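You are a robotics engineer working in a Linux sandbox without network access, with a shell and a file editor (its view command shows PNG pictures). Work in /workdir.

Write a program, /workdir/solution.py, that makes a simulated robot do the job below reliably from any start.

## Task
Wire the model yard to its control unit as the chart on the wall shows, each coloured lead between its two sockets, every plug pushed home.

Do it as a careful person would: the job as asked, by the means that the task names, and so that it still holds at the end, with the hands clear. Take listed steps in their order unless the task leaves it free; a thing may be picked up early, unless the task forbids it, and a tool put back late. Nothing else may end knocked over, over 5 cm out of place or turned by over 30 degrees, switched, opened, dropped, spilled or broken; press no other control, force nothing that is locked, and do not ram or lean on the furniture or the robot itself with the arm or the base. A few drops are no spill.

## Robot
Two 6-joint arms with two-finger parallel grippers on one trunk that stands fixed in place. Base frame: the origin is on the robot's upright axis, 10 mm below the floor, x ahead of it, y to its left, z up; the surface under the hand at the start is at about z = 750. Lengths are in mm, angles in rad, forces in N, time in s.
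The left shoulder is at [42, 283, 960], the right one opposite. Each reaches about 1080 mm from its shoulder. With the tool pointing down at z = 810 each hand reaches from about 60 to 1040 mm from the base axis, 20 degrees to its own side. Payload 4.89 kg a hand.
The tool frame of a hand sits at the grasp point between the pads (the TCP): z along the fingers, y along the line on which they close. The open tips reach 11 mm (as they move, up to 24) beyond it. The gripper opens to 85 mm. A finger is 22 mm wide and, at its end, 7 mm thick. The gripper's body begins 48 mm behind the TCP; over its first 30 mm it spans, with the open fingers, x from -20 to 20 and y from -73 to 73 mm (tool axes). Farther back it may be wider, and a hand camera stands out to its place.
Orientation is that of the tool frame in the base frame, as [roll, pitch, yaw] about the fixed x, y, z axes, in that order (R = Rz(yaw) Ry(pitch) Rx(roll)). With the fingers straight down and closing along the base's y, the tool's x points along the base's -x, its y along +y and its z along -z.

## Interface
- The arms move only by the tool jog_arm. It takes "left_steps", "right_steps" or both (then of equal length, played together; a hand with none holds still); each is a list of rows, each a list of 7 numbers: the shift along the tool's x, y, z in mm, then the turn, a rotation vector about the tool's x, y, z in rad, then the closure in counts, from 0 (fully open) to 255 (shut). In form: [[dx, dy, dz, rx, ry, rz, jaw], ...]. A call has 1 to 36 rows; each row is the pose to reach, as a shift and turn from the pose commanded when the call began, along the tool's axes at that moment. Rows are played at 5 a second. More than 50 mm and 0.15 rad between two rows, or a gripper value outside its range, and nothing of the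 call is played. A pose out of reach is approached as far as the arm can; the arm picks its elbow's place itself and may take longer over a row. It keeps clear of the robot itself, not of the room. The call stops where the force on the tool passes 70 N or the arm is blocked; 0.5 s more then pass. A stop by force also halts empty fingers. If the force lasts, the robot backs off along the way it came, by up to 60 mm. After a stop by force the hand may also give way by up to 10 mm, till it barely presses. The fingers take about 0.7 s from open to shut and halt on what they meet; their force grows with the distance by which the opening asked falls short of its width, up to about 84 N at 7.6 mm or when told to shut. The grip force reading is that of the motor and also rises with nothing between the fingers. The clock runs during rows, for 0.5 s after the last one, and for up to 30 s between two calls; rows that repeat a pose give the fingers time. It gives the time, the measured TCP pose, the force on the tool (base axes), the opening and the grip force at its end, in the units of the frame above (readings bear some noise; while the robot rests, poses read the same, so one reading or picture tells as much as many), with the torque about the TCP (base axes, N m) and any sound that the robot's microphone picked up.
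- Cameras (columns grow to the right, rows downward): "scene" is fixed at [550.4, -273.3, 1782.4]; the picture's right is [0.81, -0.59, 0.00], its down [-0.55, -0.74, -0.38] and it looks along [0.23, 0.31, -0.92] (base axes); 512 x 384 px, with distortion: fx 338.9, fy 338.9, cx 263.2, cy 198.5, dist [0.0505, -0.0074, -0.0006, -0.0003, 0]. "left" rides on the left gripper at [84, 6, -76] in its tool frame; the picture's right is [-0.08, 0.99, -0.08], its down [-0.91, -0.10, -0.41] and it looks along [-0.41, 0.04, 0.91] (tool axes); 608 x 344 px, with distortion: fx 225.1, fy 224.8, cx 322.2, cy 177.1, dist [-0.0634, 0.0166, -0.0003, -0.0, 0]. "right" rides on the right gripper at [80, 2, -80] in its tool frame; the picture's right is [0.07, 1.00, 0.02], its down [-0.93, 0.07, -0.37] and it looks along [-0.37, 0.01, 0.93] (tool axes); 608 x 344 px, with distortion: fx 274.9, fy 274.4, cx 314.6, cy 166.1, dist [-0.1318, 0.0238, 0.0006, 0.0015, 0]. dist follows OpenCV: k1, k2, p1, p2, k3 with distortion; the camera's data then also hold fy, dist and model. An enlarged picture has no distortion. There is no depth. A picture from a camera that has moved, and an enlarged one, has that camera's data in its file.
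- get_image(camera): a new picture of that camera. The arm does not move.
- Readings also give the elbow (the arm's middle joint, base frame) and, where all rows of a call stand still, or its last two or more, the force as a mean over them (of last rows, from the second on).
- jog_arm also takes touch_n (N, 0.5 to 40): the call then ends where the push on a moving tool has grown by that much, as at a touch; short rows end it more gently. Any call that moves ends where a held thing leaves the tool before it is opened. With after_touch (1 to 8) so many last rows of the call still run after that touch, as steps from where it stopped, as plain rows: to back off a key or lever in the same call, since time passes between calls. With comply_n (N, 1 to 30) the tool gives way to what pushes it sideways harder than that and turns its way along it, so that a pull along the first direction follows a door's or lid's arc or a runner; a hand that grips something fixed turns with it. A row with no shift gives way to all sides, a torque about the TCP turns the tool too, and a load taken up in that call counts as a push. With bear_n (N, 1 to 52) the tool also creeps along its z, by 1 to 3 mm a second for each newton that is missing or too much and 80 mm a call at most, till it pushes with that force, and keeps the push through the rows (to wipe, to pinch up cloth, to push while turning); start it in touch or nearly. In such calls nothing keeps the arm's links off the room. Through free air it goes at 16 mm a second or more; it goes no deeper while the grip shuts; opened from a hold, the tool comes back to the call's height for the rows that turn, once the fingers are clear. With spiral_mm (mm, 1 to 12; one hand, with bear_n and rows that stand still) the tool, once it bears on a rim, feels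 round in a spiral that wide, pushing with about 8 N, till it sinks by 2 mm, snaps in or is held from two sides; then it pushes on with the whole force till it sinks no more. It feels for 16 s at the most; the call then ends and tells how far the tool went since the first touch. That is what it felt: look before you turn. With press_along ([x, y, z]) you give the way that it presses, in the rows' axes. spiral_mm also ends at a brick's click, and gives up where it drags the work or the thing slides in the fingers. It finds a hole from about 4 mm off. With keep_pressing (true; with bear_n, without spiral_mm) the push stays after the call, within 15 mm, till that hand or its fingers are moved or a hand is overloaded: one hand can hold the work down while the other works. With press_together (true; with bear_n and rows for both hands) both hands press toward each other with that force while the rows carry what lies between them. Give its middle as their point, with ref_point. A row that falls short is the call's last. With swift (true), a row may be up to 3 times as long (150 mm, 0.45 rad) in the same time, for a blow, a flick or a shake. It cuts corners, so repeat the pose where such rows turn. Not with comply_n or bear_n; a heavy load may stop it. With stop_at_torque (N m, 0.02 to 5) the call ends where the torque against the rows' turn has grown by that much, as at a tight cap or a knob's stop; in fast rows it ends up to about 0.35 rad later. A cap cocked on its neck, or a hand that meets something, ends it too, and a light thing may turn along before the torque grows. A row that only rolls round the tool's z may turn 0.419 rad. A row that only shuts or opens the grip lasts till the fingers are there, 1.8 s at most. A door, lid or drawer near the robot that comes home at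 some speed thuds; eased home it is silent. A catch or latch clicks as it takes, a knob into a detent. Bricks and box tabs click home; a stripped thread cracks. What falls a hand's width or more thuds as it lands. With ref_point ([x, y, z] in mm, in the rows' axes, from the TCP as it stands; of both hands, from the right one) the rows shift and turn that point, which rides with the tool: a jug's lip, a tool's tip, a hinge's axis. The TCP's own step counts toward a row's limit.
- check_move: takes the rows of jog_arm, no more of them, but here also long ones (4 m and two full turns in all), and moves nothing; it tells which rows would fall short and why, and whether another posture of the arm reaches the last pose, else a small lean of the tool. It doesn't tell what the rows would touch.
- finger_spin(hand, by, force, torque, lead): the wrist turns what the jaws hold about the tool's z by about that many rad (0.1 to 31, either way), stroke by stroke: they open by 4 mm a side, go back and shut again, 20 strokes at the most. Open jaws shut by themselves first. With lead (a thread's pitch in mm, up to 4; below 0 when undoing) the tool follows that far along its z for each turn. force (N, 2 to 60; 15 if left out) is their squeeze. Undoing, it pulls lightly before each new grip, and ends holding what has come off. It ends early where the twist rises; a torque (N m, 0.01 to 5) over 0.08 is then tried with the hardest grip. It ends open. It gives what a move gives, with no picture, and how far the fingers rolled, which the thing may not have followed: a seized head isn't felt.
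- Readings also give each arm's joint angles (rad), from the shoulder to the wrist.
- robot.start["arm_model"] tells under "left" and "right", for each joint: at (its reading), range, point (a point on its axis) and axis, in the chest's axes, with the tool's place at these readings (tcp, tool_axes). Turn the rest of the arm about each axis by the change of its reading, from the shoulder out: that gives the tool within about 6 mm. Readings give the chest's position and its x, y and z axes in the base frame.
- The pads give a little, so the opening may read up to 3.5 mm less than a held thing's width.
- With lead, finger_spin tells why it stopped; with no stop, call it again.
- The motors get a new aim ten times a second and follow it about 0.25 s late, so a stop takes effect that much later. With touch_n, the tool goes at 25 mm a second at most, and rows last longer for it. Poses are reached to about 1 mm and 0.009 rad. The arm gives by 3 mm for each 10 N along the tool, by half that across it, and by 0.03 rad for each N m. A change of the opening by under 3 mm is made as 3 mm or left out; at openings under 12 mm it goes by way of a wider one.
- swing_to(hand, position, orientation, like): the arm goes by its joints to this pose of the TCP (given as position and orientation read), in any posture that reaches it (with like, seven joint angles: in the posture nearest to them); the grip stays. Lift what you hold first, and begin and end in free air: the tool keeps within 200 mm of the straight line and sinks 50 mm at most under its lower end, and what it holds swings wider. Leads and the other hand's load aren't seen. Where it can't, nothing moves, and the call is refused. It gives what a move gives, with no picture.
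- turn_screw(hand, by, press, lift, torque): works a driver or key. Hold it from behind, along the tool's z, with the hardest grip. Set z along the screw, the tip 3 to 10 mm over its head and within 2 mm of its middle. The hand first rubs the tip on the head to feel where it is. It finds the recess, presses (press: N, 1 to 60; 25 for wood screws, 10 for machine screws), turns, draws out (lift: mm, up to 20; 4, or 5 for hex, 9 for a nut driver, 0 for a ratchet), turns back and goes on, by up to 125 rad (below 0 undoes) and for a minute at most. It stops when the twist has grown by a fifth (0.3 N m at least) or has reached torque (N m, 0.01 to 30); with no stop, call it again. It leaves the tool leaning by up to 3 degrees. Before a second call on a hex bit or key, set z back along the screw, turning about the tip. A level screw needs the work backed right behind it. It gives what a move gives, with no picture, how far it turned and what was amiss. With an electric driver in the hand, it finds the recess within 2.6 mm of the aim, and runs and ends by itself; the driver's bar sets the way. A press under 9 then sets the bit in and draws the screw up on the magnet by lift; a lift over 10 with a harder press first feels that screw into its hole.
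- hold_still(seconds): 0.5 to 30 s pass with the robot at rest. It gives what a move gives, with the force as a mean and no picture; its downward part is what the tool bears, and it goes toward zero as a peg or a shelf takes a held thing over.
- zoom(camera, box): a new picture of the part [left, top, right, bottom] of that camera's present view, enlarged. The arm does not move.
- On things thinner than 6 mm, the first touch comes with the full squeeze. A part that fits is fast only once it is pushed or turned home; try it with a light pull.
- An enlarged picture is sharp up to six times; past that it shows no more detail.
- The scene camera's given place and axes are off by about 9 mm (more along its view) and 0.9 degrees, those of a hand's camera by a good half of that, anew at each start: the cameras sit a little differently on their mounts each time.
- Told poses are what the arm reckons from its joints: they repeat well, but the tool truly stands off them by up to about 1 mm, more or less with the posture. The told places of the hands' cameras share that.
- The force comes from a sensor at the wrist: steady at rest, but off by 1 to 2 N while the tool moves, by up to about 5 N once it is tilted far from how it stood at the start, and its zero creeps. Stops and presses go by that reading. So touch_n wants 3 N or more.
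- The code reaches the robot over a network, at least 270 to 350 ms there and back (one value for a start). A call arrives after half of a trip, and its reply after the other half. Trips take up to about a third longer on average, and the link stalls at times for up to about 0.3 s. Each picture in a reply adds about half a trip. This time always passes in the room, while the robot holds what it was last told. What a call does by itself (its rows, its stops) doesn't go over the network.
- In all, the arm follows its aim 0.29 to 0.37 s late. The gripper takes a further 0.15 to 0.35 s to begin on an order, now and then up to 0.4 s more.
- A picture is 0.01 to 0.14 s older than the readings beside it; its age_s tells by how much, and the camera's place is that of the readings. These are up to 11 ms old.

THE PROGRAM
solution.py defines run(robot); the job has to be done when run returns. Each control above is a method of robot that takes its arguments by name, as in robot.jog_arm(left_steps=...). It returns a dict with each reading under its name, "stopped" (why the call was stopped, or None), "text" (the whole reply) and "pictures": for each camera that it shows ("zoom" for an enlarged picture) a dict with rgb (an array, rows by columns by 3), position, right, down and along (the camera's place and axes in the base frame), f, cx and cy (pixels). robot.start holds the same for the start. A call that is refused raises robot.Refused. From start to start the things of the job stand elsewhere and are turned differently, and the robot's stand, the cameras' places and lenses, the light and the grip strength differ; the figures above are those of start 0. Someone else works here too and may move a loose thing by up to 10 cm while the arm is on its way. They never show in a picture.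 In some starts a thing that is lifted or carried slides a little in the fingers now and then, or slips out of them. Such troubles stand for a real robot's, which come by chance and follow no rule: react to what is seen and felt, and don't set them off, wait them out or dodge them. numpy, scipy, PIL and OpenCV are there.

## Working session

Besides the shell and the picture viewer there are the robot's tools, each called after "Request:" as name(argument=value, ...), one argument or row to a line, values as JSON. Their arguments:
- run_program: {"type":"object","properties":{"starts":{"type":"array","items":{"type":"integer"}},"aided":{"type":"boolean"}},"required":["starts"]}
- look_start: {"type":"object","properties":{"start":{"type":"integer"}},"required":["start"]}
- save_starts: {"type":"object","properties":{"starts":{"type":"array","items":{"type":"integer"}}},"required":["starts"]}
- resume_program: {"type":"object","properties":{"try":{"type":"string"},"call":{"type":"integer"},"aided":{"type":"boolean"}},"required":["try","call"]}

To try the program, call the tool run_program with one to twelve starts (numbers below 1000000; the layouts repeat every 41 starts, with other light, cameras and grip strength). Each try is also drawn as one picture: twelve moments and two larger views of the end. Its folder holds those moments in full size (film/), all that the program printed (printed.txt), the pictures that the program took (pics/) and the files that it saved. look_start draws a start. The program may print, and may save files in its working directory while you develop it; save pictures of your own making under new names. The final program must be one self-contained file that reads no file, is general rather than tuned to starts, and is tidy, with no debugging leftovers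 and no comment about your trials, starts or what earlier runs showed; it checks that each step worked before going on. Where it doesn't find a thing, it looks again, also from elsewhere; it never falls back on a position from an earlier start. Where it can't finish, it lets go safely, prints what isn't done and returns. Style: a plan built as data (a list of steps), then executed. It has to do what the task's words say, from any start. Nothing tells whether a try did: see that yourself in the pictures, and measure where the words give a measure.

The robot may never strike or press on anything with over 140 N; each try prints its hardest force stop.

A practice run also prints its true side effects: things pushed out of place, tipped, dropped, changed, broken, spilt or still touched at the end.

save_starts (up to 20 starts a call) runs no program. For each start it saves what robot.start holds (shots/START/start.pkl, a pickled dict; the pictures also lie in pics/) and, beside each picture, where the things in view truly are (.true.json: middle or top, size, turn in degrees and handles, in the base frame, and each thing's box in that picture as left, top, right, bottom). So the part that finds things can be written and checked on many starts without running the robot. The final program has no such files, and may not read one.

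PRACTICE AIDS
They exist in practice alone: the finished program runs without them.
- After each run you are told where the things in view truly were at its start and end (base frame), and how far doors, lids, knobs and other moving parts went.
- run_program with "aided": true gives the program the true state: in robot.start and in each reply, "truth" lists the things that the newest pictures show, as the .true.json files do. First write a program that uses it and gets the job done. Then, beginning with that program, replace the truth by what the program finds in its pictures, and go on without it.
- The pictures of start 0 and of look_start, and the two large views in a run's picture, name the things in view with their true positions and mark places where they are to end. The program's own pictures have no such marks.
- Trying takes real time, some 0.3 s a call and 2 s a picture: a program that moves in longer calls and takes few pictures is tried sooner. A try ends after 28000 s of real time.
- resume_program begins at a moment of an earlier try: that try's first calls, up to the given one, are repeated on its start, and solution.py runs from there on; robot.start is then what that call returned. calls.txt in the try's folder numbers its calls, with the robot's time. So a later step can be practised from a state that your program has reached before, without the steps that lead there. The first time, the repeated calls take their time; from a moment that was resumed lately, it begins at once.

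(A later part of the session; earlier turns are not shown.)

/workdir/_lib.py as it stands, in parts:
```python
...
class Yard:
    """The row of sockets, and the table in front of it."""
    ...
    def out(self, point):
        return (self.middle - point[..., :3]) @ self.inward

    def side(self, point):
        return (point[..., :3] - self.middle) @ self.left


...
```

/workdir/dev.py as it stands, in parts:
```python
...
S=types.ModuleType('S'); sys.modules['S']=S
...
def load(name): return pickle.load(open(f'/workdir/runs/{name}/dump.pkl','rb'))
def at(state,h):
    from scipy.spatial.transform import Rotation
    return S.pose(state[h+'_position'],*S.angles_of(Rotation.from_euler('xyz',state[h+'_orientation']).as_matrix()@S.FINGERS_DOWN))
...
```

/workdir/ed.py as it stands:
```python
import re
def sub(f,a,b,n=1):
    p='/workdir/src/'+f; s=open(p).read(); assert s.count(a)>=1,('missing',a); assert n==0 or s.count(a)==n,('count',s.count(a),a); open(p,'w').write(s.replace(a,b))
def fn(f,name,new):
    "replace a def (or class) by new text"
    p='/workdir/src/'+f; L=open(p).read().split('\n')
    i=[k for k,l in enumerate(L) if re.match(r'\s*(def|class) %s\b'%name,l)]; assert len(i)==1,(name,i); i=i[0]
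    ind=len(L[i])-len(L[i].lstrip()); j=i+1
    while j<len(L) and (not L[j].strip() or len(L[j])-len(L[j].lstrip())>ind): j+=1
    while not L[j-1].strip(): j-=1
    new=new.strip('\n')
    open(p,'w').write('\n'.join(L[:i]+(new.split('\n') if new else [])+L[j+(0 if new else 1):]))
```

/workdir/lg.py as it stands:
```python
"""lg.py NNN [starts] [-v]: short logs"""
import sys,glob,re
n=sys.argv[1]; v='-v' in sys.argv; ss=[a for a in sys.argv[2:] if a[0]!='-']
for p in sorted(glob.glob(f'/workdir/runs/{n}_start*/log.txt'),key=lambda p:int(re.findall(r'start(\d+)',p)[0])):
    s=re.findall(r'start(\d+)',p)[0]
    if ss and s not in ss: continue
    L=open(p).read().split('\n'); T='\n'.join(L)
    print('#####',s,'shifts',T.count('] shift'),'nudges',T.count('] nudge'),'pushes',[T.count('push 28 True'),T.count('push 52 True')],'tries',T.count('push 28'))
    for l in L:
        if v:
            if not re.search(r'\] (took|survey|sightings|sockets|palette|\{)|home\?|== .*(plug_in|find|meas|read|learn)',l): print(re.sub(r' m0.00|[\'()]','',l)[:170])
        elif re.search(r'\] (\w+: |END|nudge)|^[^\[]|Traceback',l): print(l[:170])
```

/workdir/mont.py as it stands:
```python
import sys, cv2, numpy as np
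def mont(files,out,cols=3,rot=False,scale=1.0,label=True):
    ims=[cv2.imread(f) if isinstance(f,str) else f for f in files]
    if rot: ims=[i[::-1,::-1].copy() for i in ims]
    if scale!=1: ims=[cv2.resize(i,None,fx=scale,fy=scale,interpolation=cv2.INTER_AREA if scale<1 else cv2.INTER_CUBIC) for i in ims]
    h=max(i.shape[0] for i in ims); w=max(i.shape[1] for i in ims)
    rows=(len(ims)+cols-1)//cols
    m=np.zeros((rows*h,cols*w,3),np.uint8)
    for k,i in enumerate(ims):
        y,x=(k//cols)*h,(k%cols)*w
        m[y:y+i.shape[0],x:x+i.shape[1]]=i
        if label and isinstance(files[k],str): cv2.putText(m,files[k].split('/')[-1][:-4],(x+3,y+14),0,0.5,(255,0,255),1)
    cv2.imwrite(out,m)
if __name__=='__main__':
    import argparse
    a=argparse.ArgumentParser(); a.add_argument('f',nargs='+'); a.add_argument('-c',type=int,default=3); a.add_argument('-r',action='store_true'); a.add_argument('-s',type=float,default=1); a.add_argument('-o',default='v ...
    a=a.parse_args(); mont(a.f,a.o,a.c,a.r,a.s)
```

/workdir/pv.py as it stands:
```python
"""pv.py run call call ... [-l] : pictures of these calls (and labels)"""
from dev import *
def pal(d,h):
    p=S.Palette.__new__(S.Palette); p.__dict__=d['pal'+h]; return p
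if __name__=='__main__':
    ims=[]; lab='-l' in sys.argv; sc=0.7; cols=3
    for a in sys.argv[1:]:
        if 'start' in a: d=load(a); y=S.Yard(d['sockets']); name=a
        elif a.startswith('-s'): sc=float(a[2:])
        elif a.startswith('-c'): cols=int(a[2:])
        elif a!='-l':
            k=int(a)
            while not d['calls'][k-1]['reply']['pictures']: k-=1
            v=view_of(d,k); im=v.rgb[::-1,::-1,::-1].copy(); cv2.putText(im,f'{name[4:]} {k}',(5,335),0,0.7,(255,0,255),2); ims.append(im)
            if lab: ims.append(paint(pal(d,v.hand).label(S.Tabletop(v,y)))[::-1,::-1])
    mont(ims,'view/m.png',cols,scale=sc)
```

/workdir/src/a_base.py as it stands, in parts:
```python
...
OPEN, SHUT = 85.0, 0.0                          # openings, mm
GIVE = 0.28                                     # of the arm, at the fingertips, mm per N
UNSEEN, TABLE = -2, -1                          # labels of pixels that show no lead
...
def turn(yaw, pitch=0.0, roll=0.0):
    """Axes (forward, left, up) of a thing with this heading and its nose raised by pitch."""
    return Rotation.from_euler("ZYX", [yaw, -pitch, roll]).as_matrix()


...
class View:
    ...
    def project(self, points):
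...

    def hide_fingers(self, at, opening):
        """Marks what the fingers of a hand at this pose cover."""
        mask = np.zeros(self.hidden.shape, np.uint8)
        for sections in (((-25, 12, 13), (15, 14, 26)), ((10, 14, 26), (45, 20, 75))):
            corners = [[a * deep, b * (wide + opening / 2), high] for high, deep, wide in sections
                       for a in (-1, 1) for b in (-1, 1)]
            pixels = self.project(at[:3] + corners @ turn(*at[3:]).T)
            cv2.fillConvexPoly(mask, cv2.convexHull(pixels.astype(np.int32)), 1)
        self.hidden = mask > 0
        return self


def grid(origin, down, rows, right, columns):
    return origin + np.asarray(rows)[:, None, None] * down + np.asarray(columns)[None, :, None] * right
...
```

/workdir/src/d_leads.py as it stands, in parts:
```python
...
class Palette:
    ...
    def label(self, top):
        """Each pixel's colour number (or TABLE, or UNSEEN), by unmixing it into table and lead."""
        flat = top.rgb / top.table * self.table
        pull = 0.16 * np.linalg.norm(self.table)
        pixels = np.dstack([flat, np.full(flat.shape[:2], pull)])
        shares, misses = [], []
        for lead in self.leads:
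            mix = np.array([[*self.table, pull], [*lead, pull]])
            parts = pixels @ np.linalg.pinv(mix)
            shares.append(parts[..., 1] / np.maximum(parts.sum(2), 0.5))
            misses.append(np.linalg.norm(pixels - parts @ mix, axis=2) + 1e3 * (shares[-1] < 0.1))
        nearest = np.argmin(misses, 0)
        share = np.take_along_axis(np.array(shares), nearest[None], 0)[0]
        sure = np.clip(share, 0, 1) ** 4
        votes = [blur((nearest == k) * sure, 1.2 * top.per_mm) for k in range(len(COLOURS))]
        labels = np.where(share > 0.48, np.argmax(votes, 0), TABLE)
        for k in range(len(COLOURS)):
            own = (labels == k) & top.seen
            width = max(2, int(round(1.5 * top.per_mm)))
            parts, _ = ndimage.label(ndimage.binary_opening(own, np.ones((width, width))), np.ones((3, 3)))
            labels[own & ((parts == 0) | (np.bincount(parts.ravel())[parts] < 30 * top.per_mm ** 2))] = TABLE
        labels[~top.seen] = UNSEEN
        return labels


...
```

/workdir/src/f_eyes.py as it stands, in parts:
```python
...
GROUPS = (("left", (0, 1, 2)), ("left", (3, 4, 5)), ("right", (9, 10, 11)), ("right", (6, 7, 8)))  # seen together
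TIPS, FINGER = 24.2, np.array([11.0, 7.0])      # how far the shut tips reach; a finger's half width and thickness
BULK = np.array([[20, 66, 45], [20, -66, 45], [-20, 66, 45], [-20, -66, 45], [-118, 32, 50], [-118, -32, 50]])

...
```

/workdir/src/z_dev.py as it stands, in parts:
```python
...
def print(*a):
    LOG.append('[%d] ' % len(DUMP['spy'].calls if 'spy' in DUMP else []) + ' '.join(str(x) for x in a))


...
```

Request:
run_program(
  starts=[1,2,3,4,5,6,9,10,48,49],
  aided=true,
)

```text
start 1: the program ran to its end; ended at 1037 s after 511 calls; force stops 1, the hardest at 86 N; side effects: none; picture: runs/017_start1/film.png
truly, at the start (base frame, mm): green lead middle [472.0, 231.0, 749.0]; green plug middle [584.0, 218.0, 752.0], turned -111.0 degrees; green plug middle [564.0, 166.0, 752.0], turned -111.0 degrees; red lead middle [629.0, 226.0, 752.0]; red plug middle [736.0, 193.0, 752.0], turned -122.0 degrees; red plug middle [706.0, 146.0, 752.0], turned -122.0 degrees; yellow lead middle [553.0, 48.0, 749.0]; yellow plug middle [664.0, 59.0, 752.0], turned -97.0 degrees; yellow plug middle [658.0, 3.0, 752.0], turned -98.0 degrees; blue lead middle [552.0, -38.0, 749.0]; blue plug middle [666.0, -44.0, 752.0], turned -109.0 degrees; blue plug middle [647.0, -97.0, 752.0], turned -109.0 degrees; orange lead middle [489.0, -222.0, 749.0]; orange plug middle [585.0, -165.0, 752.0], turned -74.0 degrees; orange plug middle [601.0, -219.0, 752.0], turned -74.0 degrees; white lead middle [579.0, -353.0, 749.0]
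truly, at the end (base frame, mm): green lead middle [632.0, -153.0, 768.0]; green plug middle [737.0, -96.0, 788.0], turned -91.0 degrees; green plug middle [739.0, -216.0, 789.0], turned -92.0 degrees; red lead middle [651.0, 158.0, 768.0]; red plug middle [751.0, 261.0, 789.0], turned -91.0 degrees; red plug middle [740.0, 47.0, 789.0], turned -92.0 degrees; yellow lead middle [643.0, -155.0, 769.0]; yellow plug middle [739.0, -49.0, 789.0], turned -91.0 degrees; yellow plug middle [737.0, -263.0, 789.0], turned -92.0 degrees; blue lead middle [641.0, 159.0, 767.0]; blue plug middle [749.0, 213.0, 789.0], turned -91.0 degrees; blue plug middle [742.0, 94.0, 789.0], turned -92.0 degrees; orange lead middle [635.0, -226.0, 767.0]; orange plug middle [736.0, -144.0, 789.0], turned -91.0 degrees; orange plug middle [736.0, -311.0, 789.0], turned -92.0 degrees; white lead middle [643.0, 88.0, 770.0]

start 2: the program ran to its end; ended at 1366 s after 658 calls; force stops 0; side effects: none; picture: runs/017_start2/film.png
truly, at the start (base frame, mm): green lead middle [742.0, 218.0, 748.0]; green plug middle [841.0, 163.0, 752.0], turned -133.0 degrees; green plug middle [803.0, 122.0, 752.0], turned -133.0 degrees; red lead middle [660.0, 48.0, 749.0]; red plug middle [765.0, 7.0, 752.0], turned -126.0 degrees; red plug middle [732.0, -39.0, 752.0], turned -127.0 degrees; yellow lead middle [738.0, -55.0, 748.0]; yellow plug middle [841.0, -102.0, 752.0], turned -129.0 degrees; yellow plug middle [805.0, -146.0, 752.0], turned -129.0 degrees; blue lead middle [686.0, -277.0, 748.0]; blue plug middle [786.0, -225.0, 752.0], turned -77.0 degrees; blue plug middle [799.0, -280.0, 752.0], turned -77.0 degrees; orange lead middle [586.0, -315.0, 749.0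]; orange plug middle [695.0, -284.0, 752.0], turned -84.0 degrees; orange plug middle [695.0, -325.0, 752.0], turned -82.0 degrees; white lead middle [593.0, -418.0, 764.0]
truly, at the end (base frame, mm): green lead middle [714.0, -304.0, 767.0]; green plug middle [829.0, -270.0, 789.0], turned -103.0 degrees; green plug middle [803.0, -389.0, 789.0], turned -103.0 degrees; red lead middle [797.0, 1.0, 767.0]; red plug middle [915.0, 86.0, 789.0], turned -103.0 degrees; red plug middle [862.0, -127.0, 789.0], turned -104.0 degrees; yellow lead middle [724.0, -308.0, 768.0]; yellow plug middle [840.0, -222.0, 789.0], turned -103.0 degrees; yellow plug middle [792.0, -436.0, 789.0], turned -104.0 degrees; blue lead middle [786.0, 4.0, 766.0]; blue plug middle [903.0, 39.0, 788.0], turned -103.0 degrees; blue plug middle [873.0, -80.0, 789.0], turned -103.0 degrees; orange lead middle [702.0, -381.0, 767.0]; orange plug middle [818.0, -317.0, 789.0], turned -103.0 degrees; orange plug middle [781.0, -484.0, 789.0], turned -104.0 degrees; white lead middle [778.0, -71.0, 779.0]

start 3: the program ran to its end; ended at 1281 s after 614 calls; force stops 0; side effects: none; picture: runs/017_start3/film.png
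truly, at the start (base frame, mm): green lead middle [628.0, 298.0, 740.0]; green plug middle [741.0, 313.0, 743.0], turned -97.0 degrees; green plug middle [734.0, 257.0, 743.0], turned -97.0 degrees; red lead middle [677.0, 138.0, 740.0]; red plug middle [764.0, 164.0, 743.0], turned -59.0 degrees; red plug middle [792.0, 116.0, 743.0], turned -59.0 degrees; yellow lead middle [612.0, 87.0, 740.0]; yellow plug middle [723.0, 111.0, 743.0], turned -92.0 degrees; yellow plug middle [721.0, 55.0, 743.0], turned -92.0 degrees; blue lead middle [664.0, -84.0, 740.0]; blue plug middle [766.0, -39.0, 743.0], turned -76.0 degrees; blue plug middle [779.0, -93.0, 743.0], turned -76.0 degrees; orange lead middle [566.0, -170.0, 740.0]; orange plug middle [669.0, -123.0, 743.0], turned -80.0 degrees; orange plug middle [679.0, -179.0, 743.0], turned -80.0 degrees; white lead middle [561.0, -339.0, 740.0]
truly, at the end (base frame, mm): green lead middle [688.0, -154.0, 759.0]; green plug middle [795.0, -96.0, 781.0], turned -92.0 degrees; green plug middle [791.0, -221.0, 781.0], turned -92.0 degrees; red lead middle [722.0, 184.0, 760.0]; red plug middle [811.0, 278.0, 781.0], turned -92.0 degrees; red plug middle [802.0, 54.0, 781.0], turned -93.0 degrees; yellow lead middle [701.0, -155.0, 761.0]; yellow plug middle [798.0, -46.0, 781.0], turned -91.0 degrees; yellow plug middle [790.0, -270.0, 782.0], turned -93.0 degrees; blue lead middle [703.0, 181.0, 758.0]; blue plug middle [810.0, 228.0, 781.0], turned -92.0 degrees; blue plug middle [804.0, 104.0, 781.0], turned -92.0 degrees; orange lead middle [690.0, -229.0, 759.0]; orange plug middle [795.0, -146.0, 781.0], turned -92.0 degrees; orange plug middle [788.0, -320.0, 781.0], turned -93.0 degrees; white lead middle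 [718.0, 110.0, 775.0]

start 4: the program ran to its end; ended at 1215 s after 569 calls; force stops 0; side effects: none; picture: runs/017_start4/film.png
truly, at the start (base frame, mm): green lead middle [786.0, 172.0, 740.0]; green plug middle [886.0, 120.0, 743.0], turned -132.0 degrees; green plug middle [849.0, 78.0, 743.0], turned -132.0 degrees; red lead middle [653.0, -45.0, 740.0]; red plug middle [757.0, -2.0, 743.0], turned -82.0 degrees; red plug middle [765.0, -57.0, 743.0], turned -82.0 degrees; yellow lead middle [700.0, -158.0, 740.0]; yellow plug middle [813.0, -145.0, 743.0], turned -94.0 degrees; yellow plug middle [803.0, -197.0, 743.0], turned -99.0 degrees; blue lead middle [665.0, -291.0, 745.0]; blue plug middle [769.0, -264.0, 746.0], turned 115.0 degrees; blue plug middle [766.0, -288.0, 745.0], turned 77.0 degrees; orange lead middle [713.0, -308.0, 740.0]; orange plug middle [825.0, -324.0, 743.0], turned -113.0 degrees; orange plug middle [802.0, -375.0, 743.0], turned -113.0 degrees; white lead middle [619.0, -429.0, 740.0]
truly, at the end (base frame, mm): green lead middle [735.0, -319.0, 758.0]; green plug middle [850.0, -288.0, 779.0], turned -105.0 degrees; green plug middle [824.0, -404.0, 779.0], turned -105.0 degrees; red lead middle [826.0, -23.0, 759.0]; red plug middle [946.0, 56.0, 779.0], turned -105.0 degrees; red plug middle [887.0, -150.0, 780.0], turned -105.0 degrees; yellow lead middle [745.0, -323.0, 760.0]; yellow plug middle [863.0, -242.0, 780.0], turned -104.0 degrees; yellow plug middle [812.0, -450.0, 779.0], turned -106.0 degrees; blue lead middle [893.0, -7.0, 761.0]; blue plug middle [900.0, -104.0, 779.0], turned 130.0 degrees; blue plug middle [934.0, 10.0, 779.0], turned 75.0 degrees; orange lead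 middle [721.0, -390.0, 757.0]; orange plug middle [838.0, -334.0, 779.0], turned -105.0 degrees; orange plug middle [799.0, -496.0, 779.0], turned -105.0 degrees; white lead middle [803.0, -87.0, 762.0]

start 5: the program ran to its end; ended at 1243 s after 619 calls; force stops 0; side effects: none; picture: runs/017_start5/film.png
truly, at the start (base frame, mm): green lead middle [588.0, 307.0, 749.0]; green plug middle [696.0, 276.0, 752.0], turned -121.0 degrees; green plug middle [667.0, 228.0, 752.0], turned -121.0 degrees; red lead middle [648.0, 165.0, 749.0]; red plug middle [756.0, 196.0, 752.0], turned -88.0 degrees; red plug middle [757.0, 140.0, 752.0], turned -88.0 degrees; yellow lead middle [643.0, -18.0, 749.0]; yellow plug middle [705.0, 76.0, 752.0], turned -48.0 degrees; yellow plug middle [743.0, 34.0, 752.0], turned -48.0 degrees; blue lead middle [603.0, -147.0, 749.0]; blue plug middle [671.0, -58.0, 752.0], turned -52.0 degrees; blue plug middle [705.0, -102.0, 752.0], turned -52.0 degrees; orange lead middle [587.0, -272.0, 749.0]; orange plug middle [684.0, -216.0, 752.0], turned -74.0 degrees; orange plug middle [700.0, -270.0, 752.0], turned -74.0 degrees; white lead middle [678.0, -349.0, 749.0]
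truly, at the end (base frame, mm): green lead middle [718.0, -174.0, 772.0]; green plug middle [818.0, -223.0, 788.0], turned -85.0 degrees; green plug middle [803.0, -106.0, 788.0], turned -85.0 degrees; red lead middle [714.0, 136.0, 771.0]; red plug middle [792.0, 35.0, 789.0], turned -86.0 degrees; red plug middle [780.0, 245.0, 788.0], turned -84.0 degrees; yellow lead middle [716.0, -174.0, 769.0]; yellow plug middle [799.0, -60.0, 788.0], turned -85.0 degrees; yellow plug middle [821.0, -270.0, 788.0], turned -86.0 degrees; blue lead middle [695.0, 141.0, 769.0]; blue plug middle [788.0, 81.0, 788.0], turned -86.0 degrees; blue plug middle [784.0, 199.0, 788.0], turned -85.0 degrees; orange lead middle [715.0, -244.0, 766.0]; orange plug middle [807.0, -153.0, 788.0], turned -85.0 degrees; orange plug middle [825.0, -317.0, 788.0], turned -86.0 degrees; white lead middle [712.0, 72.0, 774.0]

start 6: the program ran to its end; ended at 1180 s after 572 calls; force stops 0; side effects: none; picture: runs/017_start6/film.png
truly, at the start (base frame, mm): green lead middle [711.0, 338.0, 741.0]; green plug middle [826.0, 347.0, 743.0], turned -101.0 degrees; green plug middle [813.0, 303.0, 743.0], turned -94.0 degrees; red lead middle [705.0, 257.0, 741.0]; red plug middle [805.0, 223.0, 743.0], turned -129.0 degrees; red plug middle [784.0, 168.0, 743.0], turned -125.0 degrees; yellow lead middle [631.0, 11.0, 740.0]; yellow plug middle [742.0, 24.0, 743.0], turned -98.0 degrees; yellow plug middle [735.0, -31.0, 743.0], turned -98.0 degrees; blue lead middle [696.0, -92.0, 740.0]; blue plug middle [808.0, -84.0, 743.0], turned -101.0 degrees; blue plug middle [798.0, -139.0, 743.0], turned -101.0 degrees; orange lead middle [599.0, -91.0, 741.0]; orange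 plug middle [711.0, -99.0, 743.0], turned -109.0 degrees; orange plug middle [693.0, -153.0, 743.0], turned -108.0 degrees; white lead middle [643.0, -395.0, 740.0]
truly, at the end (base frame, mm): green lead middle [722.0, -168.0, 758.0]; green plug middle [827.0, -110.0, 779.0], turned -92.0 degrees; green plug middle [827.0, -229.0, 779.0], turned -92.0 degrees; red lead middle [745.0, 145.0, 760.0]; red plug middle [843.0, 249.0, 779.0], turned -91.0 degrees; red plug middle [832.0, 34.0, 779.0], turned -92.0 degrees; yellow lead middle [733.0, -168.0, 759.0]; yellow plug middle [830.0, -62.0, 779.0], turned -91.0 degrees; yellow plug middle [826.0, -277.0, 779.0], turned -92.0 degrees; blue lead middle [733.0, 143.0, 758.0]; blue plug middle [842.0, 201.0, 779.0], turned -92.0 degrees; blue plug middle [834.0, 82.0, 779.0], turned -92.0 degrees; orange lead middle [725.0, -239.0, 757.0]; orange plug middle [826.0, -158.0, 779.0], turned -91.0 degrees; orange plug middle [825.0, -325.0, 779.0], turned -92.0 degrees; white lead middle [734.0, 73.0, 758.0]

start 9: the program ran to its end; ended at 1181 s after 573 calls; force stops 0; side effects: none; picture: runs/017_start9/film.png
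truly, at the start (base frame, mm): green lead middle [631.0, 67.0, 751.0]; green plug middle [728.0, 124.0, 754.0], turned -74.0 degrees; green plug middle [744.0, 70.0, 754.0], turned -74.0 degrees; red lead middle [723.0, -36.0, 752.0]; red plug middle [826.0, 10.0, 754.0], turned -81.0 degrees; red plug middle [836.0, -46.0, 754.0], turned -80.0 degrees; yellow lead middle [663.0, -76.0, 751.0]; yellow plug middle [772.0, -98.0, 755.0], turned -117.0 degrees; yellow plug middle [748.0, -151.0, 754.0], turned -117.0 degrees; blue lead middle [700.0, -179.0, 751.0]; blue plug middle [812.0, -189.0, 754.0], turned -110.0 degrees; blue plug middle [793.0, -242.0, 754.0], turned -110.0 degrees; orange lead middle [631.0, -335.0, 751.0]; orange plug middle [734.0, -292.0, 754.0], turned -81.0 degrees; orange plug middle [743.0, -347.0, 754.0], turned -81.0 degrees; white lead middle [541.0, -344.0, 752.0]
truly, at the end (base frame, mm): green lead middle [711.0, -296.0, 769.0]; green plug middle [824.0, -260.0, 790.0], turned -102.0 degrees; green plug middle [804.0, -376.0, 790.0], turned -102.0 degrees; red lead middle [789.0, 5.0, 773.0]; red plug middle [904.0, 85.0, 790.0], turned -6.0 degrees; red plug middle [854.0, -121.0, 790.0], turned -9.0 degrees; yellow lead middle [722.0, -298.0, 770.0]; yellow plug middle [835.0, -214.0, 791.0], turned -102.0 degrees; yellow plug middle [794.0, -422.0, 790.0], turned -103.0 degrees; blue lead middle [777.0, 8.0, 772.0]; blue plug middle [894.0, 39.0, 790.0], turned -102.0 degrees; blue plug middle [864.0, -75.0, 790.0], turned -102.0 degrees; orange lead middle [700.0, -367.0, 768.0]; orange plug middle [814.0, -306.0, 790.0], turned -102.0 degrees; orange plug middle [784.0, -468.0, 790.0], turned -102.0 degrees; white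 lead middle [766.0, -65.0, 769.0]

start 10: the program ran to its end; ended at 1544 s after 726 calls; force stops 0; side effects: none; picture: runs/017_start10/film.png
truly, at the start (base frame, mm): green lead middle [753.0, 162.0, 737.0]; green plug middle [854.0, 211.0, 740.0], turned -79.0 degrees; green plug middle [865.0, 156.0, 740.0], turned -79.0 degrees; red lead middle [640.0, 71.0, 737.0]; red plug middle [741.0, 20.0, 740.0], turned -131.0 degrees; red plug middle [704.0, -22.0, 740.0], turned -131.0 degrees; yellow lead middle [700.0, -87.0, 737.0]; yellow plug middle [812.0, -91.0, 740.0], turned -107.0 degrees; yellow plug middle [796.0, -145.0, 740.0], turned -107.0 degrees; blue lead middle [612.0, -135.0, 737.0]; blue plug middle [724.0, -143.0, 740.0], turned -109.0 degrees; blue plug middle [706.0, -196.0, 740.0], turned -109.0 degrees; orange lead middle [594.0, -241.0, 737.0]; orange plug middle [701.0, -274.0, 740.0], turned -122.0 degrees; orange plug middle [671.0, -322.0, 740.0], turned -122.0 degrees; white lead middle [487.0, -310.0, 737.0]
truly, at the end (base frame, mm): green lead middle [730.0, -291.0, 761.0]; green plug middle [817.0, -244.0, 776.0], turned -99.0 degrees; green plug middle [802.0, -358.0, 776.0], turned -102.0 degrees; red lead middle [773.0, 15.0, 755.0]; red plug middle [890.0, 97.0, 776.0], turned -100.0 degrees; red plug middle [843.0, -106.0, 776.0], turned -101.0 degrees; yellow lead middle [718.0, -304.0, 760.0]; yellow plug middle [826.0, -198.0, 776.0], turned -100.0 degrees; yellow plug middle [793.0, -404.0, 776.0], turned -101.0 degrees; blue lead middle [765.0, 19.0, 755.0]; blue plug middle [881.0, 52.0, 776.0], turned -101.0 degrees; blue plug middle [853.0, -61.0, 776.0], turned -101.0 degrees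; orange lead middle [722.0, -335.0, 768.0]; orange plug middle [809.0, -289.0, 776.0], turned -101.0 degrees; orange plug middle [784.0, -450.0, 776.0], turned -101.0 degrees; white lead middle [755.0, -50.0, 757.0]

start 48: the program ran to its end; ended at 1180 s after 567 calls; force stops 0; side effects: none; picture: runs/017_start48/film.png
truly, at the start (base frame, mm): green lead middle [579.0, 314.0, 738.0]; green plug middle [688.0, 287.0, 741.0], turned -118.0 degrees; green plug middle [662.0, 238.0, 741.0], turned -118.0 degrees; red lead middle [633.0, 189.0, 737.0]; red plug middle [740.0, 233.0, 741.0], turned -89.0 degrees; red plug middle [741.0, 177.0, 741.0], turned -89.0 degrees; yellow lead middle [628.0, 24.0, 739.0]; yellow plug middle [726.0, 79.0, 741.0], turned -75.0 degrees; yellow plug middle [742.0, 25.0, 741.0], turned -75.0 degrees; blue lead middle [624.0, -41.0, 738.0]; blue plug middle [727.0, -89.0, 741.0], turned -129.0 degrees; blue plug middle [691.0, -132.0, 741.0], turned -129.0 degrees; orange lead middle [528.0, -229.0, 738.0]; orange plug middle [611.0, -152.0, 741.0], turned -61.0 degrees; orange plug middle [638.0, -201.0, 741.0], turned -61.0 degrees; white lead middle [581.0, -386.0, 738.0]
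truly, at the end (base frame, mm): green lead middle [664.0, -161.0, 758.0]; green plug middle [771.0, -105.0, 779.0], turned -93.0 degrees; green plug middle [767.0, -227.0, 778.0], turned -93.0 degrees; red lead middle [690.0, 151.0, 756.0]; red plug middle [789.0, 260.0, 778.0], turned -93.0 degrees; red plug middle [777.0, 41.0, 778.0], turned -93.0 degrees; yellow lead middle [675.0, -166.0, 758.0]; yellow plug middle [773.0, -57.0, 778.0], turned -92.0 degrees; yellow plug middle [765.0, -276.0, 778.0], turned -93.0 degrees; blue lead middle [678.0, 157.0, 756.0]; blue plug middle [786.0, 212.0, 778.0], turned -92.0 degrees; blue plug middle [779.0, 90.0, 778.0], turned -93.0 degrees; orange lead middle [665.0, -235.0, 755.0]; orange plug middle [769.0, -154.0, 778.0], turned -92.0 degrees; orange plug middle [763.0, -325.0, 778.0], turned -93.0 degrees; white lead middle [679.0, 86.0, 758.0]

start 49: the program ran to its end; ended at 1173 s after 559 calls; force stops 0; side effects: none; picture: runs/017_start49/film.png
truly, at the start (base frame, mm): green lead middle [597.0, 263.0, 743.0]; green plug middle [708.0, 283.0, 746.0], turned -94.0 degrees; green plug middle [704.0, 227.0, 746.0], turned -94.0 degrees; red lead middle [628.0, 147.0, 743.0]; red plug middle [741.0, 151.0, 746.0], turned -103.0 degrees; red plug middle [728.0, 96.0, 746.0], turned -103.0 degrees; yellow lead middle [639.0, -55.0, 743.0]; yellow plug middle [736.0, 2.0, 746.0], turned -74.0 degrees; yellow plug middle [752.0, -52.0, 746.0], turned -74.0 degrees; blue lead middle [628.0, -147.0, 743.0]; blue plug middle [734.0, -109.0, 746.0], turned -85.0 degrees; blue plug middle [739.0, -164.0, 746.0], turned -85.0 degrees; orange lead middle [566.0, -171.0, 744.0]; orange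 plug middle [668.0, -124.0, 746.0], turned -80.0 degrees; orange plug middle [678.0, -179.0, 746.0], turned -80.0 degrees; white lead middle [670.0, -304.0, 743.0]
truly, at the end (base frame, mm): green lead middle [740.0, -185.0, 767.0]; green plug middle [840.0, -236.0, 783.0], turned -86.0 degrees; green plug middle [827.0, -118.0, 783.0], turned -86.0 degrees; red lead middle [719.0, 125.0, 761.0]; red plug middle [808.0, 236.0, 783.0], turned -86.0 degrees; red plug middle [818.0, 24.0, 783.0], turned -87.0 degrees; yellow lead middle [740.0, -184.0, 762.0]; yellow plug middle [824.0, -71.0, 783.0], turned -85.0 degrees; yellow plug middle [843.0, -283.0, 783.0], turned -86.0 degrees; blue lead middle [709.0, 125.0, 761.0]; blue plug middle [811.0, 189.0, 783.0], turned -86.0 degrees; blue plug middle [815.0, 71.0, 783.0], turned -86.0 degrees; orange lead middle [738.0, -255.0, 761.0]; orange plug middle [830.0, -165.0, 783.0], turned -86.0 degrees; orange plug middle [846.0, -330.0, 783.0], turned -86.0 degrees; white lead middle [736.0, 61.0, 771.0]
```

```bash
cd /workdir; sed -i "s/'pushes',\[T.count('push 28 True'),T.count('push 52 True')\],'tries',T.count('push 28')/'snaps',[T.count('push %d True'%f) for f in (18,30,45,58,55)],'tries',T.count('push 18')/" lg.py; python lg.py 017 | cut -c1-120
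```

```text
##### 1 shifts 9 nudges 0 snaps [0, 5, 7, 0, 0] tries 13
[134] set_aside: the lead slipped out of the fingers
[511] END 1037.1 12 True Counter({None: 499, 'snap': 12})
##### 2 shifts 12 nudges 4 snaps [0, 0, 9, 3, 0] tries 13
[437] nudge white left o387 s45 a-5 m0.00 [60.  0.  0.]
[450] nudge white left o322 s59 a-5 m0.00 [30.311 17.5    0.   ]
[461] plug_in: no white plug lies free
[491] nudge white left o417 s48 a-3 m0.00 [ 30.311 -17.5     0.   ]
[502] nudge white left o435 s46 a-5 m0.00 [60.  0.  0.]
[658] END 1365.8 12 True Counter({None: 646, 'snap': 12})
##### 3 shifts 9 nudges 4 snaps [0, 6, 5, 0, 1] tries 15
[269] nudge yellow right o315 s-122 a4 m0.00 [ 17.5   -30.311   0.   ]
[400] nudge white right o316 s-74 a-51 m0.00 [35.  0.  0.]
[413] nudge white right o285 s-69 a-49 m0.00 [17.5   30.311  0.   ]
[445] nudge white left o230 s39 a-32 m0.00 [35.  0.  0.]
[614] END 1280.4 12 True Counter({None: 602, 'snap': 12})
##### 4 shifts 10 nudges 0 snaps [0, 0, 5, 7, 0] tries 13
[569] END 1215.2 12 True Counter({None: 557, 'snap': 12})
##### 5 shifts 8 nudges 6 snaps [0, 8, 3, 0, 1] tries 13
[127] nudge orange right o143 s-203 a-52 m0.00 [-60.   0.   0.]
[228] nudge red left o164 s183 a-0 m0.00 [-35.   0.   0.]
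[241] nudge red left o197 s187 a-3 m0.00 [-35.   0.   0.]
[254] plug_in: no red plug lies free
[290] nudge red left o79 s261 a-68 m0.00 [-35.   0.   0.]
[511] nudge white right o185 s-40 a-63 m0.00 [-60.   0.   0.]
[562] nudge green left o302 s25 a-2 m0.00 [17.5   30.311  0.   ]
[619] END 1242.6 12 True Counter({None: 607, 'snap': 12})
##### 6 shifts 9 nudges 1 snaps [0, 3, 9, 0, 0] tries 15
[210] nudge orange right o196 s-200 a-70 m0.00 [-51.962  30.      0.   ]
[298] fetch: other leads lie in the blue lead's place
[572] END 1179.9 12 True Counter({None: 560, 'snap': 12})
##### 9 shifts 8 nudges 2 snaps [4, 7, 0, 0, 1] tries 13
[177] fetch: the red cord cannot be gripped where it was seen
[186] fetch: the red cord cannot be gripped where it was seen
[278] nudge yellow right o274 s-39 a-8 m0.00 [ 0. 35.  0.]
[291] nudge yellow right o279 s-7 a-5 m0.00 [ -0. -35.   0.]
[296] plug_in: the fingers came down on something
[573] END 1181.0 12 True Counter({None: 561, 'snap': 12})
##### 10 shifts 8 nudges 7 snaps [2, 11, 0, 0, 1] tries 14
[182] nudge orange right o91 s-92 a-27 m0.00 [-73.612 -42.5     0.   ]
[204] nudge orange right o79 s-142 a-28 m0.00 [-30.311 -17.5     0.   ]
[207] plug_in: the fingers shut on 6.4 mm
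[221] nudge orange right o120 s-86 a-45 m0.00 [-35.   0.   0.]
[243] nudge orange right o123 s-103 a-39 m0.00 [-30.311 -17.5     0.   ]
[270] plug_in: the hand was stopped in row 9 (right hand): the force on the tool changed by as much as was asked; the co
[326] nudge orange right o241 s51 a98 m0.00 [ 17.5   -30.311   0.   ]
[330] plug_in: the fingers shut on 6.8 mm
[422] nudge yellow right o352 s-120 a0 m0.00 [35.  0.  0.]
[581] nudge green right o277 s-142 a68 m0.00 [35.  0.  0.]
[587] plug_in: the fingers shut on 11.2 mm
[619] plug_in: no green plug lies free
[726] END 1543.5 12 True Counter({None: 710, 'snap': 14, 'pop': 2})
##### 48 shifts 9 nudges 1 snaps [0, 3, 9, 0, 0] tries 15
[151] set_aside: the yellow cord cannot be gripped where it was seen
[299] nudge yellow right o248 s49 a71 m0.00 [30.311 17.5    0.   ]
[567] END 1179.9 12 True Counter({None: 555, 'snap': 12})
##### 49 shifts 10 nudges 2 snaps [0, 0, 7, 5, 0] tries 12
[121] nudge red left o259 s238 a-27 m0.00 [ 0. 35.  0.]
[188] set_aside: the lead slipped out of the fingers
[448] nudge white left o210 s56 a-33 m0.00 [ 17.5   -30.311   0.   ]
[454] plug_in: the fingers shut on 0.3 mm
[559] END 1172.5 12 True Counter({None: 547, 'snap': 12})
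```

```bash
cd /workdir && cat > cl.py <<'E'
"cl.py run a b: calls"
from dev import *
d=load(sys.argv[1]); y=S.Yard(d['sockets'])
if len(sys.argv)==2:
    ks=[k for k,c in enumerate(d['calls'],1) if 'limit' in str(c['reply'].get('stopped')) or 'block' in str(c['reply'].get('stopped'))]; ks=[j for k in ks for j in range(k-3,k+3)]
else: ks=range(int(sys.argv[2]),int(sys.argv[3])+1)
for j in ks:
    c=d['calls'][j-1]; o=''
    for h in S.HANDS:
        if h+'_steps' in c['kw']:
            a=at(c['state'],h); o+='%s o%.1f s%.1f h%.1f y%.2f p%.2f w%.1f F%s n%d '%(h[0],y.out(a),y.side(a),a[2]-y.table,a[3]-y.yaw,a[4],c['state'][h+'_grip_width'],np.round(c['state'][h+'_ft_force']),len(c['kw'][h+'_steps']))
    print(j,o or c['name'],c['reply'].get('heard') or '',str(c['reply'].get('stopped') or '')[:95])
E
python cl.py 017_start1; python lg.py 017 2 3 5 -v | grep -B1 nudge | grep scan | cut -c1-130; python pv.py 017_start2 437 450 491 017_start3 269 400 445 017_start5 127 228 290 511 562 017_start6 210 -c4 -s0.6
```

```text
498 r o15.7 s-71.8 h63.6 y-0.00 p-0.01 w11.2 F[-14.  -0.   6.] n5   
499 r o15.4 s-71.7 h63.8 y-0.00 p-0.02 w11.2 F[-27.  -2.   8.] n6   
500 r o15.2 s-71.7 h63.9 y-0.00 p-0.03 w11.2 F[-40.  -4.  10.] n6   
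501 r o15.2 s-71.7 h63.9 y0.00 p-0.03 w11.6 F[-8.  2.  5.] n6   stopped in row 6 (right hand): the force on the tool passed its limit at 86 N (the readings are
502 r o16.4 s-71.5 h63.2 y0.00 p0.02 w11.6 F[-41.  -2.  14.] n10   
503 r o18.1 s-71.4 h62.1 y0.00 p0.08 w11.2 F[-52.  -4.  18.] n5   
[437] scan white 330 44 [o329 s52 a5 m0.72, -5, o332 s35 a-6 m0.69, -6]
[450] scan white 271 66 [o275 s49 a-7 m0.78, -4, o273 s69 a11 m0.77, -3]
[491] scan white 369 46 [o373 s59 a15 m0.74, -5, o367 s39 a-6 m0.73, -3]
[502] scan white 334 29 [o335 s28 a-12 m0.73, -4, o343 s48 a10 m0.72, -6]
[269] scan yellow 270 -105 [o265 s-120 a4 m0.92, -7, o266 s-100 a-3 m0.91, -9]
[400] scan white 287 -107 [o285 s-111 a-50 m0.91, -10]
[413] scan white 250 -110 [o250 s-110 a-50 m0.92, -9]
[445] scan white 276 66 [o275 s63 a155 m0.66, 50]
[127] scan orange 121 -217 [o110 s-241 a-49 m0.97, -10]
[228] scan red 120 180 [o114 s185 a3 m0.62, 17]
[241] scan red 149 188 [o145 s185 a-2 m0.67, 28]
[290] scan red 62 217 [o62 s217 a-70 m0.96, 49]
[511] scan white 162 -84 [o163 s-85 a-64 m0.83, -9]
[562] scan green 255 -15 [o252 s26 a0 m0.64, 33, o251 s-31 a11 m0.62, 31]
```

View /workdir/view/m.png

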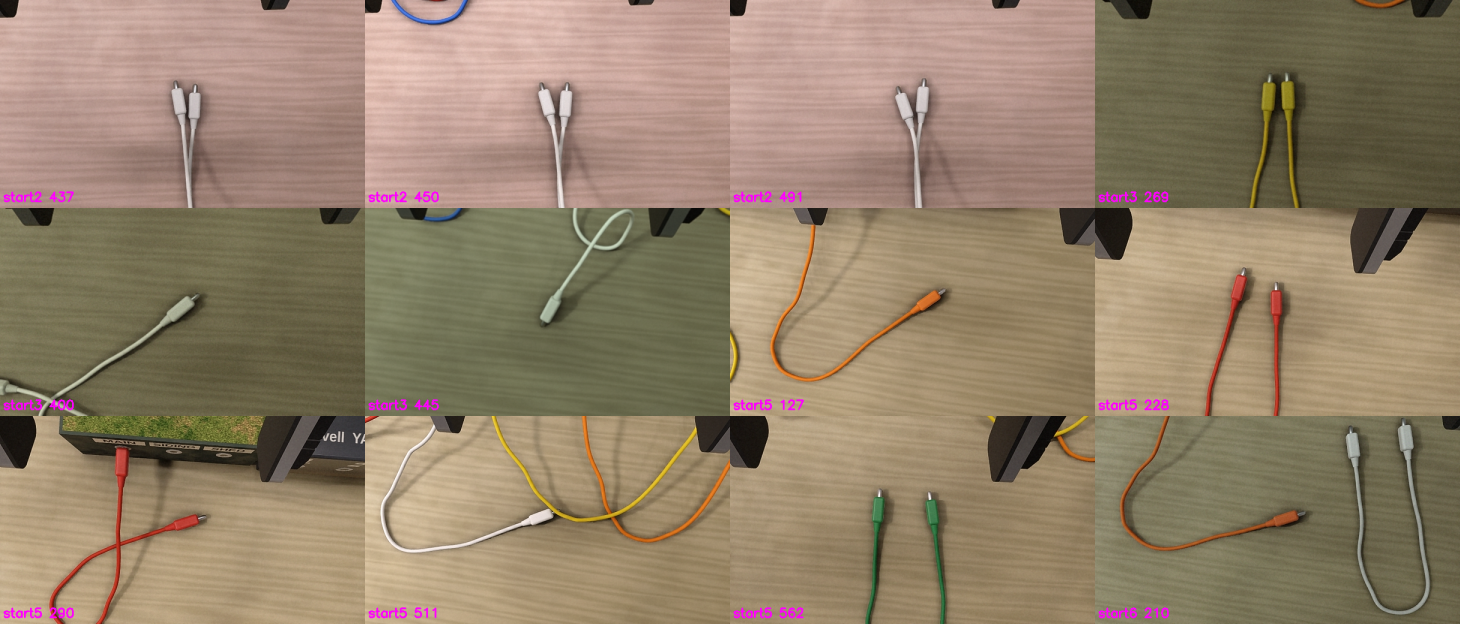

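```bash
cd /workdir && python pv.py 017_start3 400 445 017_start5 127 228 562 017_start6 210 -l -c4 -s0.6; grep -h "home?" runs/017_start*/log.txt | awk '{print $5,$6,$4,$3}' | sort -n | tail -8;  grep -h "home?" runs/017_start*/log.txt | awk '{print $6,$5,$4,$3}' | sort -n | head -5; grep -h palette runs/017_start{3,5}/log.txt | cut -c1-220
```

```text
0.32 0.76 green 7
0.35 0.79 blue 3
0.35 0.79 green 9
0.37 0.73 green 7
0.42 0.82 green 9
0.42 0.82 green 9
0.43 0.74 green 7
0.48 0.85 green 9
0.70 0.30 green 7
0.72 0.17 green 7
0.72 0.21 red 4
0.73 0.12 green 7
0.73 0.22 green 7
[50] palette right [  27.   47.   82.  170. -108.] [124. 118.  88.] [[126, 43, 29], [204, 117, 46], [193, 170, 55], [29, 62, 27], [56, 86, 134], [240, 247, 223]] [1097 1296  947 1090 1285 1460]
[54] palette left [  27.   48.   83.  171. -106.] [114. 116.  87.] [[123, 48, 34], [185, 113, 46], [176, 165, 55], [30, 66, 31], [55, 85, 131], [215, 234, 213]] [1181 1253 1537 1093 1547 1270]
[50] palette right [  29.   52.   87.  174. -108.] [203. 181. 146.] [[143, 41, 26], [258, 148, 54], [235, 206, 67], [36, 79, 39], [80, 113, 194], [322, 311, 317]] [ 982 1945 2081  954 2444 1078]
[54] palette left [  30.   52.   85.  174. -108.] [167. 147. 117.] [[123, 37, 23], [215, 121, 42], [203, 173, 52], [30, 67, 32], [65, 93, 160], [262, 251, 252]] [ 708 2092 1138 1176 2332 1003]
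```

View /workdir/view/m.png

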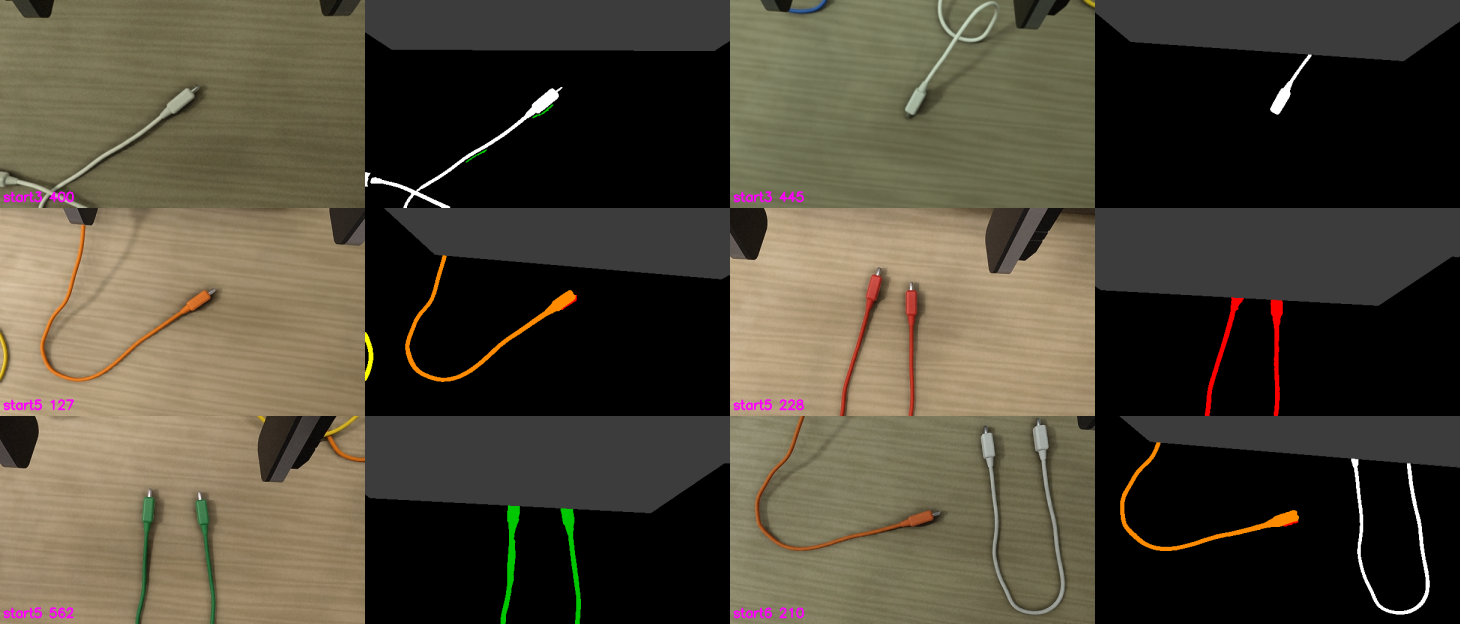

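```bash
cd /workdir && python - <<'E'
from ed import *
fn('a_base.py','hide_fingers','''
    def hide_fingers(self, at, opening):
        """Marks what the fingers of a hand at this pose cover."""
        mask = np.zeros(self.hidden.shape, np.uint8)
        tip, pad, knuckle = (13 * (opening / OPEN) ** 2 - TIPS - 2, 13, 13), (15, 15, 26), (45, 20, 75)
        for sections, side in product(((tip, pad), (pad, knuckle)), (-1, 1)):
            corners = [[a * deep, side * (b + opening / 2), high] for high, deep, thick in sections
                       for a in (-1, 1) for b in (-4, thick)]
            pixels = self.project(at[:3] + corners @ turn(*at[3:]).T)
            cv2.fillConvexPoly(mask, cv2.convexHull(pixels.astype(np.int32)), 1)
        self.hidden = mask > 0
        return self
''')
l='''TIPS, FINGER = 24.2, np.array([11.0, 7.0])      # how far the shut tips reach; a finger's half width and thickness
'''
sub('f_eyes.py',l,'')
sub('a_base.py','GIVE = 0.28',l+'GIVE = 0.28')
sub('d_leads.py','< 30 * top.per_mm ** 2','< 110 * top.per_mm ** 2')
E
python pv.py 017_start3 400 445 017_start5 127 228 290 017_start6 210 017_start5 56 017_start10 182 -l -c4 -s0.6; python lg.py 017 10 -v | grep -v "push\|relaxed\|touch short" | sed -n 12,60p | cut -c1-140
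```

```text
[129] scan red 155 138 [o161 s124 a-73 m0.98, 50]
[129] plug red right 4 pitch 0.00
[147] == 292s fetch orange
[156] scan orange 135 -149 [o147 s-174 a-23 m0.93, 32]
[156] plug orange right 8 pitch 0.00
[173] scan orange 136 -170 []
[182] scan orange 34 -122 [o44 s-118 a-29 m0.58, 7]
[182] nudge orange right o91 s-92 a-27 [-73.612 -42.5     0.   ]
[195] scan orange 108 -174 []
[204] scan orange 54 -155 [o59 s-153 a-30 m0.70, 13]
[204] nudge orange right o79 s-142 a-28 [-30.311 -17.5     0.   ]
[207] plug_in: the fingers shut on 6.4 mm
[212] == 418s layout
[218] PLAN [fetch blue, fetch yellow, fetch white, fetch green, inspect]
[221] scan orange 58 -150 [o60 s-150 a-46 m0.78, 15]
[221] nudge orange right o120 s-86 a-45 [-35.   0.   0.]
[234] scan orange 95 -157 []
[243] scan orange 69 -140 [o72 s-140 a-36 m0.69, 4]
[243] nudge orange right o123 s-103 a-39 [-30.311 -17.5     0.   ]
[253] scan orange 98 -162 []
[262] scan orange 75 -150 [o77 s-150 a-43 m0.76, 12]
[270] plug_in: the hand was stopped in row 9 right hand: the force on the tool changed by as much as was asked; the commanded pose now lies 
[275] == 549s layout
[281] PLAN [fetch orange, fetch blue, fetch yellow, fetch white, fetch green, inspect]
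[281] == 557s fetch orange
[284] shift orange right o382 s-20 a-129 off 6 -> o285 s120 a0
[300] scan orange 285 120 [o274 s92 a11 m0.97, 12, o287 s128 a-9 m0.93, 10]
[300] plug orange right 8 pitch 0.00
[324] scan orange 192 30 [o248 s77 a104 m0.96, 50]
[326] scan orange 248 77 [o248 s78 a104 m0.67, 50]
[326] nudge orange right o241 s51 a98 [ 17.5   -30.311   0.   ]
[330] plug_in: the fingers shut on 6.8 mm
[335] == 686s layout
[341] PLAN [fetch blue, fetch yellow, fetch white, fetch green, inspect]
[341] == 694s fetch blue
[344] shift blue right o290 s-16 a64 off 6 -> o285 s180 a0
[360] scan blue 285 180 [o280 s170 a16 m0.93, 25, o276 s221 a9 m0.92, 26]
[360] plug blue left 1 pitch 0.00
[380] scan blue 229 181 [o211 s102 a-90 m0.98, 31]
[382] scan blue 211 102 [o211 s102 a-90 m0.98, 33]
[382] plug blue right 3 pitch 0.00
[398] == 829s fetch yellow
[407] shift yellow right o393 s-374 a89 off 3 -> o300 s-75 a0
[422] scan yellow 300 -75 [o302 s-120 a1 m0.59, 21]
[422] nudge yellow right o352 s-120 a0 [35.  0.  0.]
[434] scan yellow 268 -114 [o282 s-44 a2 m0.96, 47, o267 s-114 a1 m0.57, 34]
[434] plug yellow right 6 pitch 0.00
[452] scan yellow 228 -100 []
[461] scan yellow 218 -149 [o218 s-149 a-83 m0.82, 10]
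```

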